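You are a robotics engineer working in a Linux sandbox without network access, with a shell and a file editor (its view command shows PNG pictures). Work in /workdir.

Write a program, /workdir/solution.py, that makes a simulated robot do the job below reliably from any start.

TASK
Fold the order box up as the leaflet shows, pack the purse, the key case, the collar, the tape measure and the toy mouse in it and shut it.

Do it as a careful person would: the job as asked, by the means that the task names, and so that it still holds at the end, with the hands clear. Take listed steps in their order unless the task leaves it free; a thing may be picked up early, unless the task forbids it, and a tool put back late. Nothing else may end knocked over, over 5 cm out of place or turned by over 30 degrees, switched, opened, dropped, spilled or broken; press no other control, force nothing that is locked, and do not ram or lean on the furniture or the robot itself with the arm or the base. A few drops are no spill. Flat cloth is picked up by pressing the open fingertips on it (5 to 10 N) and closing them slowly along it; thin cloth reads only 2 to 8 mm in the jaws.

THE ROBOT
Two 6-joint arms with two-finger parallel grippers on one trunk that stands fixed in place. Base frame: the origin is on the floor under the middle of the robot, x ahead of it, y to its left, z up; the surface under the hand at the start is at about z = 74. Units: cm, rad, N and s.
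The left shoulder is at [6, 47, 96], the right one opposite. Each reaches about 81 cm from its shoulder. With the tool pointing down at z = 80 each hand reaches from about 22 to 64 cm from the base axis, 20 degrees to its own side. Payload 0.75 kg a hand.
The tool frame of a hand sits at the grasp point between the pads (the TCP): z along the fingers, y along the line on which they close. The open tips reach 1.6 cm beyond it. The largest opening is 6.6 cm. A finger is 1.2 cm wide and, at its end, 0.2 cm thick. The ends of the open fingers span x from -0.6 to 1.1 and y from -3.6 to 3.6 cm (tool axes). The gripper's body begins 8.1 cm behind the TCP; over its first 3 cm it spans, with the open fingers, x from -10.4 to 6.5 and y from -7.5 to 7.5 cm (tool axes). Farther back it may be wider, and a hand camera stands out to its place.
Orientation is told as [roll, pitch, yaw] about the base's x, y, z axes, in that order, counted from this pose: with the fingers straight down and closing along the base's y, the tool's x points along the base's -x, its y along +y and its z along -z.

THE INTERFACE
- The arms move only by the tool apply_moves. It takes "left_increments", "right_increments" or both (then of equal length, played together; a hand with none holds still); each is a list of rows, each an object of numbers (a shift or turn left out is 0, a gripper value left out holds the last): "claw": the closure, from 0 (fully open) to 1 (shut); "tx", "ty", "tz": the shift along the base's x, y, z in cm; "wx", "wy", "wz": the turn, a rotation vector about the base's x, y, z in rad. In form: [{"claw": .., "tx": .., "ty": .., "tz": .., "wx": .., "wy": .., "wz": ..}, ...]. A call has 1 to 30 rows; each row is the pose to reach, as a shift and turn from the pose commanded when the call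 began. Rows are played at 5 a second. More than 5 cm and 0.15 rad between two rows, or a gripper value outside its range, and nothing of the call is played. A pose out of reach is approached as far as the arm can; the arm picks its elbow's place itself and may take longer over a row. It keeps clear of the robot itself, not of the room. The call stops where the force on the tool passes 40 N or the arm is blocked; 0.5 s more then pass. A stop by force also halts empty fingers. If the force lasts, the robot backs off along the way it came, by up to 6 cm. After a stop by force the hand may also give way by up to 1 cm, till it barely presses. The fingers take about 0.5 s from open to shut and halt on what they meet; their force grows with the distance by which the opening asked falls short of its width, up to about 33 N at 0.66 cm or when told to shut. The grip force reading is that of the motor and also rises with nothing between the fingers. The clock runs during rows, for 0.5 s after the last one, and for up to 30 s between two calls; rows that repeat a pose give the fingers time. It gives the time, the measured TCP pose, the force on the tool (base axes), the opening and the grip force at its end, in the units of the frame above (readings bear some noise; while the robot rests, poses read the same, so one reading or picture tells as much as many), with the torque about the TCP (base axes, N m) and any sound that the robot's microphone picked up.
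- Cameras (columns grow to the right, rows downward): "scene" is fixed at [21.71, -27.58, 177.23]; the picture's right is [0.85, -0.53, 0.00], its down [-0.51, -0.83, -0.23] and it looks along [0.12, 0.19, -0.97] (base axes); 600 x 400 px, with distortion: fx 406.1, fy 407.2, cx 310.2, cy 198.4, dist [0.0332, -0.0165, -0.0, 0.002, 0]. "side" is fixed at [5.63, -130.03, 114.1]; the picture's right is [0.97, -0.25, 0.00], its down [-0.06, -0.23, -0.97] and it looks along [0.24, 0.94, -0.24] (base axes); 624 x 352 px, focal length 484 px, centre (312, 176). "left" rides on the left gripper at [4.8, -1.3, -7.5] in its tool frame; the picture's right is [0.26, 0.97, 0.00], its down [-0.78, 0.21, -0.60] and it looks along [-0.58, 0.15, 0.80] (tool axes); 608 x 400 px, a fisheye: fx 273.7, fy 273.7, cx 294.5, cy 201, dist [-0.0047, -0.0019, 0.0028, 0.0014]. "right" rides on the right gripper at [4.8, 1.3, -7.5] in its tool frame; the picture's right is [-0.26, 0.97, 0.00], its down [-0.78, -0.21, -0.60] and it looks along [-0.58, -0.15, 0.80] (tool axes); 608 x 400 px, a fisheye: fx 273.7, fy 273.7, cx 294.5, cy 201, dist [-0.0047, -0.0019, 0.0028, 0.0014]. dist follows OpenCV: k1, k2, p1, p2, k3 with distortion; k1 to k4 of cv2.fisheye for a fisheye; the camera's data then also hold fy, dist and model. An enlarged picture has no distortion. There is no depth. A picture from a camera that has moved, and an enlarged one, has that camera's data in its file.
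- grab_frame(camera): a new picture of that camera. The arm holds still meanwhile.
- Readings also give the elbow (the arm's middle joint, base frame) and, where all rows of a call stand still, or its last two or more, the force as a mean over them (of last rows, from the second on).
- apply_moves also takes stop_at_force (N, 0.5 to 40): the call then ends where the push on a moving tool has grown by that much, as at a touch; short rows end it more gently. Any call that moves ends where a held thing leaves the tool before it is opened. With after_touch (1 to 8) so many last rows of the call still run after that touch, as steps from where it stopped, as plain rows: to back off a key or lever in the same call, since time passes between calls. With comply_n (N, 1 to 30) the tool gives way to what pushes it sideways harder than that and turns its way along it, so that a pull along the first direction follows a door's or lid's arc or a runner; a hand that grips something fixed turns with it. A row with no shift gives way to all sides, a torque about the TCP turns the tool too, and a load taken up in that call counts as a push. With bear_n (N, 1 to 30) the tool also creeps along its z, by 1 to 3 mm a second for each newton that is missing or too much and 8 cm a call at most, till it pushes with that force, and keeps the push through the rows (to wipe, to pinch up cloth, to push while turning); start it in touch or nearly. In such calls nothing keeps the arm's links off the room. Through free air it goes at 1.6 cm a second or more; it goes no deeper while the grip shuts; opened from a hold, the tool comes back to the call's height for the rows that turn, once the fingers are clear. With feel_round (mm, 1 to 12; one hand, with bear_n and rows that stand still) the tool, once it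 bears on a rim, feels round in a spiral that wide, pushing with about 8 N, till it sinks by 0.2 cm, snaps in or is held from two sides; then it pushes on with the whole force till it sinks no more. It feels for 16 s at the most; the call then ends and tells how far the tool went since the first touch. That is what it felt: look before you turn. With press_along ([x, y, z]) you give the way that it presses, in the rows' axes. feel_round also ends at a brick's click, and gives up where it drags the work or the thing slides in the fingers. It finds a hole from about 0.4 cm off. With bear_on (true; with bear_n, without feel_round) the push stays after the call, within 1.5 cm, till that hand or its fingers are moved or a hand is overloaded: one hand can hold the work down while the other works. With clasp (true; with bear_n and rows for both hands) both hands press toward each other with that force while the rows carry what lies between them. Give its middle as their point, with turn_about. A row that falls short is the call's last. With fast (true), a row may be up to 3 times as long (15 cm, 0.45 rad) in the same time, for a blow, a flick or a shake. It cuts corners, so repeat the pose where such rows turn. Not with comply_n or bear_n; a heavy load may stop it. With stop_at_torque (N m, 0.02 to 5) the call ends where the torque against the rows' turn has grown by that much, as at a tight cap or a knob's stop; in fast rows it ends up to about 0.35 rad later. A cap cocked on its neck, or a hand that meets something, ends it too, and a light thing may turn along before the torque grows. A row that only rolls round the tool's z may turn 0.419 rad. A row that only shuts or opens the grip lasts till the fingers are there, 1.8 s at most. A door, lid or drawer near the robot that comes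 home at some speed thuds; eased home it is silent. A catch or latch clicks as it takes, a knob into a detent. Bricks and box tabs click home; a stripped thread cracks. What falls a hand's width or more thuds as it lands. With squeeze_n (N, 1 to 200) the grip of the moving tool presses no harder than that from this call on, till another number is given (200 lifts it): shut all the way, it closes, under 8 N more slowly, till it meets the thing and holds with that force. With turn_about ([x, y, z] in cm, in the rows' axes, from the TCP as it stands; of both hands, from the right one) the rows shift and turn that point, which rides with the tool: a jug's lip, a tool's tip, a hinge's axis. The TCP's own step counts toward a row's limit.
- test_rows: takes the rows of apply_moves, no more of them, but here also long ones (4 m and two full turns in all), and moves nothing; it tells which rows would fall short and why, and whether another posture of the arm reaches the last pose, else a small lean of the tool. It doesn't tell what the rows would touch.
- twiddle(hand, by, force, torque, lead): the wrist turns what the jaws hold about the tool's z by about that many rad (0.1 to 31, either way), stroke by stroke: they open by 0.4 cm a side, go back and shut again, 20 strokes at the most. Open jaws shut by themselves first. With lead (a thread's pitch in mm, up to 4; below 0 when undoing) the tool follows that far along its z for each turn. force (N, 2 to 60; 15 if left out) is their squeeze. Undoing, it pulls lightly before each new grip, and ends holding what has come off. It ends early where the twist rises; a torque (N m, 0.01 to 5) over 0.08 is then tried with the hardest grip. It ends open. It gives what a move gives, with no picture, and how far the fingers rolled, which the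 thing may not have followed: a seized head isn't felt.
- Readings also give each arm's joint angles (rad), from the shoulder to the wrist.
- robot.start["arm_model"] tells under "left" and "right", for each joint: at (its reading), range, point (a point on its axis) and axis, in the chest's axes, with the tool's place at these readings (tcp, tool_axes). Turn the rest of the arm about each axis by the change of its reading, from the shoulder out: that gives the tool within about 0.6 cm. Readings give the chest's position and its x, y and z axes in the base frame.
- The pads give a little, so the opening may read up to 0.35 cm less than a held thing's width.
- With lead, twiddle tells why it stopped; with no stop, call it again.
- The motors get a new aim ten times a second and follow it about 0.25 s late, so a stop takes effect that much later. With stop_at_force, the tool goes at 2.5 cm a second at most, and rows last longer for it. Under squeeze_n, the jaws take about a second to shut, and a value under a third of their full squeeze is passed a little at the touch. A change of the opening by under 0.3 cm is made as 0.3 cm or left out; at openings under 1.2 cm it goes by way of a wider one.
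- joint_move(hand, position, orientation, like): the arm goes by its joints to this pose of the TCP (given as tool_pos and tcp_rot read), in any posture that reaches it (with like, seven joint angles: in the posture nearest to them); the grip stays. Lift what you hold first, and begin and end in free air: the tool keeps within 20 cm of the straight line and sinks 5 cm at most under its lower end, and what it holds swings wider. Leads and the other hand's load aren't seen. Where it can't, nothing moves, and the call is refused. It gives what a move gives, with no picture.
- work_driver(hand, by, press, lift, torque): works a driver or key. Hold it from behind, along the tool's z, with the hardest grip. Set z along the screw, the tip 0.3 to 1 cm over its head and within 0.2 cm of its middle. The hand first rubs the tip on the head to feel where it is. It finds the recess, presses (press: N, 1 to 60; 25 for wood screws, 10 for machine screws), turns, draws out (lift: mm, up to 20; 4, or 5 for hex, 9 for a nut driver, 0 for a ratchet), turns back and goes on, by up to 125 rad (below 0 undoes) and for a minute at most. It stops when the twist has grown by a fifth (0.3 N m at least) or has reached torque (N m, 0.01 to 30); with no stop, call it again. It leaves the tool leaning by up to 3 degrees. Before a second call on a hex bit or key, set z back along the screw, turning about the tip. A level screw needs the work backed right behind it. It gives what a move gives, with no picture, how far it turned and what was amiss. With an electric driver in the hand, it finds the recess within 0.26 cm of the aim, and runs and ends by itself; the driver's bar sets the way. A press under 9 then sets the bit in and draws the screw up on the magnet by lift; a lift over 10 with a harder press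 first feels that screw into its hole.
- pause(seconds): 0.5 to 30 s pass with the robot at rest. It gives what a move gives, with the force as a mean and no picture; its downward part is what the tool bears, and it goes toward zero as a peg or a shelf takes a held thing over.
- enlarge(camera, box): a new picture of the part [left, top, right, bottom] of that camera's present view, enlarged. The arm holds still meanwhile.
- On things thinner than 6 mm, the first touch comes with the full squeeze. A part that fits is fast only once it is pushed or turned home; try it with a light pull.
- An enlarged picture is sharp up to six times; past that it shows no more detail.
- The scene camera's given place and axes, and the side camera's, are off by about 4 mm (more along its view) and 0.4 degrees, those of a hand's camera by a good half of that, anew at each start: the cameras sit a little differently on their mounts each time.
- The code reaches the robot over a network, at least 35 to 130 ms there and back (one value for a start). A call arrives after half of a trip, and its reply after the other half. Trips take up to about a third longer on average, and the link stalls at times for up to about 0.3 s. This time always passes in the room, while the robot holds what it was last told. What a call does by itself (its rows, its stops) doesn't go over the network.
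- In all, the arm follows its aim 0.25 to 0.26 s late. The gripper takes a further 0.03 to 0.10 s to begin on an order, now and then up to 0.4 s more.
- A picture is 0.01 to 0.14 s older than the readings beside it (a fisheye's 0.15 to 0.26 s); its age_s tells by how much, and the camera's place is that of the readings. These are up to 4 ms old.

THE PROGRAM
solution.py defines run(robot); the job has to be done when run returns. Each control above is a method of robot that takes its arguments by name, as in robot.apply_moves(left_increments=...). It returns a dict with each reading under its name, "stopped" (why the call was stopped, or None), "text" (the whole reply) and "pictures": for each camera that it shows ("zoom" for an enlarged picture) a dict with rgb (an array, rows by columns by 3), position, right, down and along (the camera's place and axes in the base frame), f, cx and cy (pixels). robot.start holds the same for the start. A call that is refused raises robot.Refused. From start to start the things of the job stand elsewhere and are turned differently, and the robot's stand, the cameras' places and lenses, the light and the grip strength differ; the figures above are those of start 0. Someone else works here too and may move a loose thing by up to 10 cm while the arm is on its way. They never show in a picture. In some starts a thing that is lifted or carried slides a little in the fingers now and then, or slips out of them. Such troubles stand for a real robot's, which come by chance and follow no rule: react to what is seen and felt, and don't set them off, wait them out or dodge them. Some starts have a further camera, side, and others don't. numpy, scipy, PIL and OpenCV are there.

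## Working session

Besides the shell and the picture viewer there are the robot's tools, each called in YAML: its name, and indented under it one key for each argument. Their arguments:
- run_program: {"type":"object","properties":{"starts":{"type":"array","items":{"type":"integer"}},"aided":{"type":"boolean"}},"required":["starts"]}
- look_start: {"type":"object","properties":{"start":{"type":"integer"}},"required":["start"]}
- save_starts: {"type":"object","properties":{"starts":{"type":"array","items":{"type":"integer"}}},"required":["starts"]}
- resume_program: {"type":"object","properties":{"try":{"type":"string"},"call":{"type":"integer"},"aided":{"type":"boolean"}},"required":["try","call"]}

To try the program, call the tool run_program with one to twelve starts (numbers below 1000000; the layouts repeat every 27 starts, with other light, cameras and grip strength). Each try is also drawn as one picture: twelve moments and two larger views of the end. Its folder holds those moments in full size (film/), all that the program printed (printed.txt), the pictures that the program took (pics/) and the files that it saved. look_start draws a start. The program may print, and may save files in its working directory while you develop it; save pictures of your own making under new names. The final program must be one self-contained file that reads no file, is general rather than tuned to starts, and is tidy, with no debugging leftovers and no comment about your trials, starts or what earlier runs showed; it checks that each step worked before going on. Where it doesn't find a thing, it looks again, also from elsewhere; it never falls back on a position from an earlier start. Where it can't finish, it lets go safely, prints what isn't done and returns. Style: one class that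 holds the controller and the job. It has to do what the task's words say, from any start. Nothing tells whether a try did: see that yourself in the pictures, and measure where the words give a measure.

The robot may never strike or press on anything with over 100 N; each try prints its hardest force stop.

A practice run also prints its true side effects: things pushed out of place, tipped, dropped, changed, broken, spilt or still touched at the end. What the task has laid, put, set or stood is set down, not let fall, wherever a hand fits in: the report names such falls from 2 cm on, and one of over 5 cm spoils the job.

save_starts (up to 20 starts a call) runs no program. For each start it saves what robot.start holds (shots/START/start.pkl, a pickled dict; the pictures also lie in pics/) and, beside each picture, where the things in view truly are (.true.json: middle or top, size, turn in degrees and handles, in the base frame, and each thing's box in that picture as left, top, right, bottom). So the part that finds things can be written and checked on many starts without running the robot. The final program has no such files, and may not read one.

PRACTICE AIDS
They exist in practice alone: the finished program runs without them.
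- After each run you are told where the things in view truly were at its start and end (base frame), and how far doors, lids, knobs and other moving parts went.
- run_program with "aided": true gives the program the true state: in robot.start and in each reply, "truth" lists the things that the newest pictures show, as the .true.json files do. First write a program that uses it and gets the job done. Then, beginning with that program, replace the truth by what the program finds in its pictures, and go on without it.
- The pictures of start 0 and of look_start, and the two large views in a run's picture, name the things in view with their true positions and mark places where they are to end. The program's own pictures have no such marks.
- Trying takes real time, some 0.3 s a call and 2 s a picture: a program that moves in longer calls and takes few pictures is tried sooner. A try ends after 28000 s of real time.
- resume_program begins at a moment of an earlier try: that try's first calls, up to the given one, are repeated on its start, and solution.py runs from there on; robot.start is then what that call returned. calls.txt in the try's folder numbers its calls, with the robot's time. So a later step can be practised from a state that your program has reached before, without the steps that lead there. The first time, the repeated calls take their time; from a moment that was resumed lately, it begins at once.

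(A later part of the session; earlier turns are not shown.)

```bash
cd /workdir && ls && ls dev src runs | head -120 && wc -l src/* dev/*.py
```

```text
__pycache__
dev
k.pkl
pics
runs
shots
solution.py
src
start0
dev:
blank.png
devbase.py
dry.py
e1.py
e2.py
e3.py
e4.py
e5.py
e6.py
e7.py
fit0.py
fit1.py
fit2.py
kin.py
kin2.py
kinc.py
lay.py
lib0.py
lib1.py
m0.png
m1.png
m2.png
mk.sh
mont.py
util.py
v.png
x1.py
x2.py
x3.py
x4.py

runs:
003_start25
004_start25
005_start25
006_start25
006_start4
007_start25
007_start4
008_start25
009_start23
010_start23
011_start23
012_start23
013_start23
014_start23
015_start23
016_start23
017_start23
018_start22
018_start4
019_start23
019_start4
020_start4
021_start4
022_start4
023_start4
024_start4
025_start4
026_start4
027_start4
028_start4
029_start4
030_start4
031_start4
032_start4
033_start4
034_start4
035_start4
036_start4
037_start4
038_start4
039_start4
040_start4
041_start4
042_start4
043_start4
044_start4
045_start4
046_start4
047_start4
048_start4
049_start4
050_start4
051_start4

src:
00_head.py
10_arms.py
20_sight.py
30_fold.py
  125 src/00_head.py
  209 src/10_arms.py
  204 src/20_sight.py
  171 src/30_fold.py
   52 dev/devbase.py
   58 dev/dry.py
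   28 dev/e1.py
   26 dev/e2.py
   22 dev/e3.py
   11 dev/e4.py
   20 dev/e5.py
   19 dev/e6.py
   23 dev/e7.py
   62 dev/fit0.py
   20 dev/fit1.py
    7 dev/fit2.py
   55 dev/kin.py
   38 dev/kin2.py
   20 dev/kinc.py
   20 dev/lay.py
   63 dev/lib0.py
  138 dev/lib1.py
   23 dev/mont.py
   20 dev/util.py
   13 dev/x1.py
   26 dev/x2.py
    7 dev/x3.py
    5 dev/x4.py
 1485 total
```

```bash
cd /workdir && cat src/00_head.py src/10_arms.py
```

```text
"""Folds the order box, packs the five goods in it and shuts it.

Units are cm, rad and s.  The box frame (u, v, z) has its origin under the middle of the base
panel, u across the box, v toward the front wall and z up from the table.
"""
from types import SimpleNamespace

import cv2
import numpy as np
from scipy.ndimage import map_coordinates
from scipy.optimize import least_squares
from scipy.spatial.transform import Rotation

HANDS = ('left', 'right')
UP = np.array([0., 0., 1.])
HOME = np.diag([-1., 1., -1.])      # tool axes at roll = pitch = yaw = 0
JOINTS = [0, 1, 3, 4, 5, 6]         # the third reading belongs to no joint
ROW = ('tx', 'ty', 'tz', 'wx', 'wy', 'wz', 'claw')
OPEN = 6.6
TIP = np.array([0.25, 0., 1.6])     # middle between the fingertips, in tool axes
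CARD = 0.15
FREE = np.zeros(3)                  # no push
STIFFNESS = np.array([150, 290, 450, 95, 95, 20.]) * 100    # of the joints, N cm per rad

# Cut edges of the flat blank (u >= 0), from the inner wall to the tuck flap.
OUTLINE = (
    ((0, 19.69), (3.2, 19.69)),
    ((3.6, 19.89), (6.6, 19.89)),
    ((6.9, 19.69), (8.58, 19.69), (8.9, 14.3)),
    ((9.5, 14.29), (13.38, 14.29), (14.39, 12.25), (14.39, 8.5)),
    ((14.53, 8.2), (14.53, -8.15)),
    ((14.38, -8.4), (14.38, -12.08), (13.35, -14.09), (9.5, -14.09)),
    ((9.75, -14.58), (10.57, -15.1), (11.58, -16.18), (12.55, -17.67), (13.46, -19.5), (13.45, -27.73),
     (8.9, -29.55)),
    ((8.3, -30.15), (7.1, -34.7), (0, -34.7)),
)

# An arm's errors: zero, play and sag of each joint, then shift and turn of its camera's mount.
ERROR_MEAN = np.r_[np.zeros(12), np.radians([0, .2, .5, 0, 0, 0]), np.zeros(6)]
ERROR_SPREAD = np.r_[np.radians([1, 1, 1, 2.5, 1.5, 2.5]), np.radians([.08, .08, .08, .15, .1, .25]),
                     np.radians([.01, .6, 1, 1, 1, .01]), [.15] * 3, [.004] * 3]


class Trouble(Exception):
    """A step did not work out."""


def unit(v):
    return np.asarray(v, float) / np.linalg.norm(v)


def turn(rotvec):
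    return cv2.Rodrigues(np.asarray(rotvec, float))[0]


def rotvec(matrix):
    return Rotation.from_matrix(matrix).as_rotvec()


def axes(fingers, closing):
    """Tool axes with the fingers along one direction, closing as nearly as can be along another."""
    z = unit(fingers)
    y = unit(closing - z * (z @ closing))
    return np.c_[np.cross(y, z), y, z]


def heading(degrees):
    return np.array([np.cos(np.radians(degrees)), np.sin(np.radians(degrees)), 0.])


def project(cam, points):
    x, y, z = np.moveaxis((points - cam.position) @ cam.axes, -1, 0)
    k = cam.dist
    if cam.model == 'fisheye':
        r = np.hypot(x, y) + 1e-12
        t = np.minimum(np.arctan2(r, z), 1.5)
        gain = t * (1 + k[0] * t ** 2 + k[1] * t ** 4 + k[2] * t ** 6 + k[3] * t ** 8) / r
        x, y = x * gain, y * gain
    else:
        x, y = x / np.maximum(z, 1e-3), y / np.maximum(z, 1e-3)
        if k is not None:
            r = np.minimum(x * x + y * y, 2)
            gain = 1 + k[0] * r + k[1] * r ** 2 + k[4] * r ** 3
            x, y = (x * gain + 2 * k[2] * x * y + k[3] * (r + 2 * x * x),
                    y * gain + 2 * k[3] * x * y + k[2] * (r + 2 * y * y))
    return np.stack([cam.cx + cam.fx * x, cam.cy + cam.fy * y], -1)


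def nudged(cam, change):
    """The camera shifted by change[:3] and turned by change[3:]."""
    return SimpleNamespace(**{**vars(cam), 'position': cam.position + change[:3],
                              'axes': turn(change[3:]) @ cam.axes})


def sample(image, pixels):
    """The picture's colours at these places; black beyond its border."""
    return np.stack([map_coordinates(image[..., k], [pixels[..., 1], pixels[..., 0]], order=1)
                     for k in range(3)], -1)


class BoxJob:
    """The controller of the two arms and the job that they do."""

    def __init__(self, robot):
        self.robot = robot
        self.reply = robot.start
        self.table = 74.
        self.box = None                 # x, y and yaw of the base panel
        self.scene_error = np.zeros(6)
        self.scene = self.camera(robot.start['pictures']['scene'])
        self.views = []                 # pictures of the flat blank, for the calibration
        self.places = []                # where the blank lay in them
        self.arms = {}
        for hand in HANDS:
            model = robot.start['arm_model'][hand]
            chest = np.array(robot.start['chest position'], float)
            axis = np.array(model['axis'], float)[JOINTS]
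            self.arms[hand] = SimpleNamespace(
                at=np.array(model['at'])[JOINTS], limits=np.array(model['range'])[JOINTS],
                point=np.array(model['point'])[JOINTS] + chest, axis=axis / np.linalg.norm(axis, axis=1)[:, None],
                tcp=np.array(model['tcp']) + chest,
                tool=Rotation.from_matrix(np.array(model['tool_axes']).T).as_matrix(),
                error=ERROR_MEAN.copy(), way=np.ones(6), opening=OPEN, lost=True)
        self.take(robot.start)

    # ---------------------------------------------------------------- arms

    def take(self, reply):
        self.reply = reply
        for hand, arm in self.arms.items():
            arm.read = np.array(reply[hand + '_joint angles'])[JOINTS]

    def forward(self, arm, q):
        """TCP, tool axes, Jacobian and the weight on each joint, at joint angles q."""
        rot, shift, points, ways = np.eye(3), np.zeros(3), [], []
        for point, axis, angle in zip(arm.point, arm.axis, q - arm.at):
            points.append(rot @ point + shift)
            ways.append(rot @ axis)
            step = turn(ways[-1] * angle)
            rot, shift = step @ rot, step @ (shift - points[-1]) + points[-1]
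        tcp, points, ways = rot @ arm.tcp + shift, np.array(points), np.array(ways)
        weight = np.zeros(6)
        for mass, centre, carriers in ((.35, points[2], 2), (.65, points[4], 3), (.25, tcp, 5)):
            weight[:carriers] -= mass * np.cross(ways, centre - points)[:carriers, 2] / 100
        return SimpleNamespace(tcp=tcp, tool=rot @ arm.tool, points=points, weight=weight,
                               jacobian=np.vstack([np.cross(ways, tcp - points).T, ways.T]))

    def inverse(self, arm, tcp, tool, q):
        """Joint angles near q for this pose, or None."""
        q, scale = np.array(q, float), np.array([1, 1, 1, 30, 30, 30.])
        for _ in range(50):
            now = self.forward(arm, q)
            miss = np.r_[tcp - now.tcp, rotvec(tool @ now.tool.T)] * scale
            if np.abs(miss).max() < 2e-3:
                break
            jac = now.jacobian * scale[:, None]
            step = np.linalg.solve(jac.T @ jac + .3 * np.eye(6), jac.T @ miss)
            q += step * min(1, .3 / np.abs(step).max())
        inside = (q > arm.limits[:, 0] + .03).all() and (q < arm.limits[:, 1] - .03).all()
        return q if inside and np.abs(miss).max() < .05 and q[2] > .3 else None

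    def posture(self, hand, tcp, tool):
        """The joint angles, with the elbow up and the forearm unrolled, for a pose; or None."""
        arm = self.arms[hand]
        was, out = arm.point[4] - arm.point[1], tcp - 20 * tool[:, 2] - arm.point[1]
        waist = arm.at[0] + arm.axis[0, 2] * np.arctan2(np.cross(was, out)[2], was[:2] @ out[:2])
        q = np.array([waist, .4, 1.4, 0, 1.2, 0])
        pose = self.forward(arm, q)
        q[5] = np.clip(rotvec(tool @ pose.tool.T) @ pose.jacobian[3:, 5], -2.9, 2.9)
        q = self.inverse(arm, tcp, tool, q)
        return q if q is not None and abs(q[3]) < 1.75 and q[4] > .15 else None

    @staticmethod
    def deviation(error, way, weight):
        """How far the joints truly stand from their readings."""
        return error[:6] + error[6:12] * way + error[12:18] * weight

    @staticmethod
    def lag(way, weight):
        """How far the joints' readings come to rest from their aim, by friction and weight."""
        forth = np.array([-3, -4 + 16 * weight[1], -2, -4, -4, -3])
        back = np.array([3, 5 + 75 * weight[1], 14, 4, 4, 3])
        return np.where(way > 0, forth, back) / 1000

    def angles(self, hand):
        arm = self.arms[hand]
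        return arm.read + self.deviation(arm.error, arm.way, self.forward(arm, arm.read).weight)

    def tip(self, hand, finger=0):
        """Where a fingertip (finger = 1 or -1, on the tool's y) or the middle between them is."""
        now = self.forward(self.arms[hand], self.angles(hand))
        return now.tcp + now.tool @ (TIP + [0, finger * self.arms[hand].opening / 2, 0])

    def aim(self, hand, finger=0):
        """Where it has been sent."""
        arm = self.arms[hand]
        return arm.goal[0] + arm.goal[1] @ (TIP + [0, finger * arm.opening / 2, 0])

    def synchronise(self, hand, rise=1.):
        """Rises a little by a move to an absolute pose, so that the commanded pose is known."""
        arm = self.arms[hand]
        now = self.forward(arm, arm.read)
        place = now.tcp + rise * UP
        self.take(self.robot.joint_move(hand=hand, position=place.tolist(),
                                        orientation=Rotation.from_matrix(now.tool @ HOME).as_euler('xyz').tolist()))
        arm.command = self.inverse(arm, place, now.tool, arm.read)
        if arm.command is None:
            arm.command = arm.read.copy()
        arm.origin, arm.lost = (place, now.tool), False
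        self.settle(hand)

    def settle(self, hand):
        """Takes the hand's present pose for its goal."""
        arm = self.arms[hand]
        arm.last = self.angles(hand)
        now = self.forward(arm, arm.last)
        arm.goal, arm.push = (now.tcp, now.tool), FREE

    def line(self, hand, stops, finger=0, step=1.5):
        """Poses along straight lines through stops of (fingertip, tool axes, opening, push); None keeps one."""
        arm = self.arms[hand]
        was, poses = (self.aim(hand, finger), arm.goal[1], arm.opening, arm.push), []
        for stop in stops:
            stop = (*stop, None, None, None) if isinstance(stop, tuple) else (stop, None, None, None)
            to = tuple(old if new is None else new for old, new in zip(was, stop))
            swing = rotvec(to[1] @ was[1].T)
            count = int(max(np.linalg.norm(to[0] - was[0]) / step, np.linalg.norm(swing) / .08,
                            abs(to[2] - was[2]) / (2 * step), np.linalg.norm(to[3] - was[3]) / 6)) + 1
            for share in np.arange(1, count + 1) / count:
                point, opening, push = (was[k] + (to[k] - was[k]) * share for k in (0, 2, 3))
                tool = turn(swing * share) @ was[1]
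                lever = tool @ (TIP + [0, finger * opening / 2, 0])
                poses.append((point - lever, tool, opening, np.r_[push, np.cross(lever, push)]))
            was = to
        return poses

    def commands(self, hand, poses):
        """The joint aims that bring the hand truly along these poses, with their pushes."""
        arm = self.arms[hand]
        q, last, way, plan = self.angles(hand), arm.last, arm.way, []
        for tcp, tool, opening, wrench in poses:
            q = self.inverse(arm, tcp, tool, q)
            if q is None:
                raise Trouble(f'the {hand} hand does not reach {tcp.round(1)}')
            pose = self.forward(arm, q)
            strain = pose.jacobian.T @ wrench / STIFFNESS
            moving = np.abs(q + .3 * strain - last) > .0015
            new_way = np.where(moving, np.sign(q + .3 * strain - last), way)
            friction = [self.deviation(arm.error, w, pose.weight) + self.lag(w, pose.weight) for w in (way, new_way)]
            if not plan and (new_way != way)[1:3].any():     # take up the friction before setting off
                plan.append((arm.command + friction[0] - friction[1], arm.opening))
            way, last = new_way, np.where(moving, q + .3 * strain, last)
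            plan.append((q + strain - friction[1], opening))
        return plan, way, last

    def play(self, paths, rest=0, **options):
        """Moves the hands together along their poses and rests there for so many rows."""
        plans = {hand: self.commands(hand, poses) for hand, poses in paths.items()}
        count = max(len(plan[0]) for plan in plans.values()) + rest
        for first in range(0, count, 30):
            rows = {}
            for hand, (plan, way, last) in plans.items():
                arm, rows[hand] = self.arms[hand], []
                for index in range(first, min(first + 30, count)):
                    arm.command, opening = plan[min(index, len(plan) - 1)]
                    pose = self.forward(arm, arm.command)
                    row = np.r_[pose.tcp - arm.origin[0], rotvec(pose.tool @ arm.origin[1].T), 1 - opening / OPEN]
                    keys = ROW if opening != arm.opening else ROW[:6]
                    rows[hand].append(dict(zip(keys, row.round(6).tolist())))
                    arm.opening = opening
                arm.origin, arm.way, arm.last = (pose.tcp, pose.tool), way, last
                arm.goal, arm.push = paths[hand][-1][:2], paths[hand][-1][3][:3]
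            self.send(rows, **options)

    def send(self, rows, **options):
        """Plays rows; after a stop the hands' aims are where they stand."""
        self.take(self.robot.apply_moves(**{hand + '_increments': rows[hand] for hand in rows}, **options))
        if self.reply['stopped'] or 'reach' in self.reply['text']:
            for hand in rows:
                arm = self.arms[hand]
                pose = self.forward(arm, arm.read)
                arm.command, arm.origin, arm.lost = arm.read.copy(), (pose.tcp, pose.tool), True
                arm.opening = self.width(hand)
                self.settle(hand)
            raise Trouble(f'a move was stopped: {self.reply["stopped"] or "out of reach"}')

    def width(self, hand):
        return float(np.clip(self.reply[hand + '_grip_width'], 0, OPEN))

    def move(self, hand, *stops, finger=0, step=1.5, rest=0, **options):
        self.play({hand: self.line(hand, stops, finger, step)}, rest, **options)

    def flight(self, hand, point, tool, opening=None, finger=0):
        """Poses of a flight through free air: the wrist unwinds, the fingertips keep to a line."""
        arm = self.arms[hand]
        if arm.lost:
            self.synchronise(hand)
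        opening = arm.opening if opening is None else opening
        tcp = point - tool @ (TIP + [0, finger * opening / 2, 0])
        start, end = self.angles(hand), self.posture(hand, tcp, tool)
        if end is None:
            raise Trouble(f'the {hand} hand does not reach {tcp.round(1)}')
        begin = self.forward(arm, start).tcp
        speeds = [self.forward(arm, start + (end - start) * share).jacobian @ (end - start) for share in (0, .5, 1)]
        count = int(max(max(np.linalg.norm(s[:3]) / 4, np.linalg.norm(s[3:]) / .125) for s in speeds)) + 2
        poses = []
        for share in np.arange(1, count + 1) / count:
            pose = self.forward(arm, start + (end - start) * share)
            floor = begin[2] + (tcp[2] - begin[2]) * share
            poses.append((pose.tcp + max(0, floor - pose.tcp[2]) * UP, pose.tool,
                          arm.opening + (opening - arm.opening) * share, np.zeros(6)))
        return poses

    def fly(self, hand, point, tool, opening=None, finger=0, rest=0):
        self.play({hand: self.flight(hand, point, tool, opening, finger)}, rest)

    def grip(self, hand, opening, newtons, rows=1):
        """Closes the fingers toward an opening, no harder than that; gives the opening they come to."""
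        self.send({hand: [{'claw': 1 - opening / OPEN}] * rows}, squeeze_n=newtons)
        self.arms[hand].opening = self.width(hand)
        return self.arms[hand].opening

    def wait(self, seconds):
        self.take(self.robot.pause(seconds=seconds))

    def park(self, *hands):
        """Takes the hands up and out of the scene camera's view of the work."""
        low = {hand: self.line(hand, [self.tip(hand) + (self.table + 16 - self.tip(hand)[2]) * UP], step=3)
               for hand in hands if self.tip(hand)[2] < self.table + 14}
        if low:
            self.play(low)
        spots = {'left': (np.array([26., 46, self.table + 27]), 0), 'right': (np.array([26., -52, self.table + 27]), 0)}
        self.play({hand: self.flight(hand, spots[hand][0], HOME) for hand in hands}, rest=1)
```

```bash
cd /workdir && cat src/20_sight.py
```

```text
    # ---------------------------------------------------------------- cameras

    @staticmethod
    def camera(picture):
        return SimpleNamespace(
            image=cv2.GaussianBlur(np.asarray(picture['rgb'], np.float32), (0, 0), .6),
            position=np.array(picture['position'], float),
            axes=np.array([picture['right'], picture['down'], picture['along']], float).T,
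            fx=picture['f'], fy=picture.get('fy', picture['f']), cx=picture['cx'], cy=picture['cy'],
            dist=picture.get('dist'), model=picture.get('model'))

    def overhead(self, centre=None, radius=None):
        """A picture of the scene camera, enlarged about a point if one is given."""
        if centre is None:
            picture = self.robot.grab_frame(camera='scene')['pictures']['scene']
        else:
            size = np.array(self.scene.image.shape[1::-1], float)
            half = size * min(.5, self.scene.fx * radius / np.linalg.norm(centre - self.scene.position) / size[1])
            middle = np.clip(project(self.scene, centre), half, size - half)
            box = np.r_[middle - half, middle + half].round().astype(int).tolist()
            picture = self.robot.enlarge(camera='scene', box=box)['pictures']['zoom']
        cam = self.camera(picture)
        cam.given = cam.position, cam.axes
        return nudged(cam, self.scene_error)

    def snap(self, hand):
        """A picture of a hand's camera, placed where that camera truly is."""
        arm, reply = self.arms[hand], self.reply
        cam = self.camera(self.robot.grab_frame(camera=hand)['pictures'][hand])
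        tool = Rotation.from_euler('xyz', reply[hand + '_tcp_rot']).as_matrix() @ HOME
        cam.mount = tool.T @ (cam.position - reply[hand + '_tool_pos']), tool.T @ cam.axes
        cam.hand, cam.read, cam.way = hand, arm.read.copy(), arm.way.copy()
        cam.weight = self.forward(arm, arm.read).weight
        cam.position, cam.axes = self.mounted(cam, arm.error)
        return cam

    def mounted(self, cam, error):
        pose = self.forward(self.arms[cam.hand], cam.read + self.deviation(error, cam.way, cam.weight))
        return pose.tcp + pose.tool @ (cam.mount[0] + error[18:21]), pose.tool @ turn(error[21:]) @ cam.mount[1]

    # ---------------------------------------------------------------- the blank

    def at(self, u, v, z=0., box=None):
        x, y, _ = self.box if box is None else box
        return self.along(u, v, z, box) + [x, y, self.table]

    def along(self, u, v, z=0., box=None):
        yaw = (self.box if box is None else box)[2]
        return np.stack(np.broadcast_arrays(u, v, z), -1) @ turn(yaw * UP).T

    def local(self, point):
        return (point - self.at(0, 0)) @ turn(self.box[2] * UP)

    @staticmethod
    def rim(runs=OUTLINE):
        """Points on the blank's cut edges and their outward normals."""
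        points, normals = [], []
        for run in runs:
            for a, b in zip(np.array(run), np.array(run)[1:]):
                d = unit(b - a)
                for t in np.arange(.35, np.linalg.norm(b - a) - .3, .5):
                    for mirror in ([1, 1], [-1, 1]):
                        points.append((a + d * t) * mirror)
                        normals.append(np.array([-d[1], d[0]]) * mirror)
        return np.array(points), np.array(normals)

    @staticmethod
    def shape(margin=0.):
        half = np.array([point for run in OUTLINE for point in run], float)
        half += margin * np.sign(half - [0, 0])
        return np.r_[half, half[::-1] * [-1, 1]]

    @staticmethod
    def edges(cam, points, normals, reach):
        """Seeks the card's edge up to reach pixels from these points: found, pixel and direction."""
        pixels = project(cam, points)
        run = project(cam, points + .1 * np.cross(normals, UP)) - pixels
        out = run[:, ::-1] * [1, -1] / (np.linalg.norm(run, axis=1)[:, None] + 1e-9)
        out *= np.sign(((project(cam, points + .1 * normals) - pixels) * out).sum(1))[:, None]
        steps = np.arange(-reach - 3, reach + 3.01, .5)
        colour = sample(cam.image, pixels[:, None] + steps[:, None] * out[:, None]) + 5
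        red, blue = colour[..., 0], colour[..., 2]
        drop = blue[:, 4:-8] - blue[:, 8:-4]
        pale = np.log(blue / red)
        card = (pale[:, :-12] - pale[:, 12:] > .15) & (blue[:, :-12] > 80) & (red[:, 12:] > .45 * red[:, :-12])
        score, rows = np.where(card, drop, 0), np.arange(len(points))
        best = np.clip(score.argmax(1), 1, drop.shape[1] - 2)
        before, peak, after = (drop[rows, best + k] for k in (-1, 0, 1))
        found = (score[rows, best] > 10) & (peak >= before) & (peak >= after)
        offset = steps[6:-6][best] + .25 * (before - after) / np.minimum(before - 2 * peak + after, -1e-3)
        return found, pixels + offset[:, None] * out, out

    def register(self, cam, reaches):
        """Places the camera so that the flat blank fits its picture; None if it does not."""
        flat, normals = self.rim()
        points, normals = self.at(*flat.T, CARD), self.along(*normals.T)
        change = np.zeros(6)
        for reach in reaches:
            found, pixels, out = self.edges(nudged(cam, change), points, normals, reach)
            if found.sum() < 40:
                return None
            fit = least_squares(
                lambda x: np.r_[((project(nudged(cam, x), points[found]) - pixels[found]) * out[found]).sum(1),
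                                .3 * x[:3], 3 * x[3:]], change, loss='cauchy', f_scale=max(reach / 6, .3))
            change = fit.x
        if (np.abs(fit.fun[:-6]) < .5).sum() < max(40, .7 * found.sum()):
            return None
        placed = nudged(cam, change)
        spread = np.linalg.inv(fit.jac.T @ fit.jac) * .3 ** 2
        return SimpleNamespace(position=self.local(placed.position), axes=turn(-self.box[2] * UP) @ placed.axes,
                               spread=spread)

    def locate(self, cam, runs=OUTLINE, reaches=(12, 6, 3), least=40):
        """Fits the box's place to those of its cut edges that lie flat; True if they were seen."""
        flat, normals = self.rim(runs)
        box = self.box.copy()
        for reach in reaches:
            found, pixels, out = self.edges(cam, self.at(*flat.T, CARD, box), self.along(*normals.T, 0, box), reach)
            if found.sum() < least:
                return False
            fit = least_squares(
                lambda x: np.r_[((project(cam, self.at(*flat[found].T, CARD, x)) - pixels[found]) * out[found]).sum(1),
                                (x - self.box) * [.3, .3, 5]], box, loss='cauchy', f_scale=max(reach / 6, .4))
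            box = fit.x
        if (np.abs(fit.fun[:-3]) < 1).sum() < max(least, .6 * found.sum()):
            return False
        self.box = box
        return True

    def plan_view(self, cam, scale, height=0.):
        """The picture as seen from straight above; rows run along x from 10, columns along y from -75."""
        x, y = np.meshgrid(np.arange(10, 85, 1 / scale), np.arange(-75, 55, 1 / scale), indexing='ij')
        return sample(cam.image, project(cam, np.stack([x, y, np.full_like(x, self.table + height)], -1)))

    def find_blank(self):
        """Finds the flat blank anywhere on the table."""
        for _ in range(3):
            cam, scale = self.overhead(), 2
            view = self.plan_view(cam, scale) + 5
            pale, bright = np.log(view[..., 2] / view[..., 0]), view[..., 1]
            lit = bright > .55 * np.percentile(bright, 90)
            level = np.percentile(pale[lit], [20, 85]).mean()
            card = np.where(lit & (pale > level), 1, -1).astype(np.float32)
            card = cv2.copyMakeBorder(card, 80, 80, 80, 80, cv2.BORDER_CONSTANT, value=-1)
            best = (-np.inf,)
            for yaw in np.radians(np.arange(-180, 180, 3)):
                corners = self.along(*self.shape().T, 0, (0, 0, yaw))[:, 1::-1] * scale + 80
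                inside = cv2.fillPoly(np.zeros((161, 161), np.uint8), [corners.round().astype(np.int32)], 1)
                ring = cv2.dilate(inside, np.ones((11, 11))) - inside
                score = cv2.matchTemplate(card, (inside / inside.sum() - ring / ring.sum()).astype(np.float32),
                                          cv2.TM_CCORR)
                row, column = np.unravel_index(score.argmax(), score.shape)
                best = max(best, (score.max(), 10 + row / scale, -75 + column / scale, yaw))
            self.box = np.array(best[1:])
            if self.locate(cam, reaches=(8, 4, 2), least=100):
                return
            self.park(*HANDS)
        raise Trouble('the flat box is not to be seen')

    def survey(self, views):
        """Looks at the flat blank from these (hand, fingertip, tool axes) and fits the arms' errors."""
        self.places.append(self.box.copy())
        place = len(self.places) - 1
        cam = self.overhead(self.at(0, -7), 32)
        seen = self.register(cam, (10, 5, 2))
        if seen:
            self.views.append((None, place, cam.given, seen))
        for hand, point, tool in views:
            self.fly(hand, point, tool, OPEN, rest=2)
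            cam = self.snap(hand)
            seen = self.register(cam, (35, 20, 10, 4, 2))
            if seen:
                cam.image = None
                self.views.append((hand, place, cam, seen))
        self.calibrate()

    def calibrate(self):
        """Fits the arms' errors, the scene camera's and the blank's places to all views of the blank."""
        floor = np.diag([.04] * 3 + [.002] * 3) ** 2
        weights = [np.linalg.cholesky(np.linalg.inv(seen.spread + (floor if hand else floor / 100))).T
                   for hand, _, _, seen in self.views]

        def misses(x):
            errors, scene, places = dict(zip(HANDS, x[:48].reshape(2, 24))), x[48:54], x[55:].reshape(-1, 3)
            out = [(errors[hand] - ERROR_MEAN) / ERROR_SPREAD for hand in HANDS]
            out += [scene / ([.5] * 3 + [.007] * 3), [(x[54] - 74) / .3], (places - self.places).ravel() / 5]
            for (hand, place, cam, seen), weight in zip(self.views, weights):
                position, rot = self.mounted(cam, errors[hand]) if hand else (cam[0] + scene[:3], turn(scene[3:]) @ cam[1])
                frame = turn(places[place, 2] * UP)
                out.append(weight @ np.r_[frame @ seen.position + [*places[place, :2], x[54]] - position,
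                                          rotvec(frame @ seen.axes @ rot.T)])
            return np.concatenate(out)

        start = np.r_[self.arms['left'].error, self.arms['right'].error, self.scene_error, self.table,
                      np.ravel(self.places)]
        fit = least_squares(misses, start, loss='soft_l1', f_scale=2, x_scale='jac', max_nfev=12)
        self.arms['left'].error, self.arms['right'].error = fit.x[:24], fit.x[24:48]
        self.scene_error, self.table = fit.x[48:54], fit.x[54]
        self.places = list(fit.x[55:].reshape(-1, 3))
        self.box = self.places[-1].copy()
        self.misfit = fit.fun[55 + 3 * len(self.places):].reshape(-1, 6)
        for hand in HANDS:
            self.settle(hand)
```

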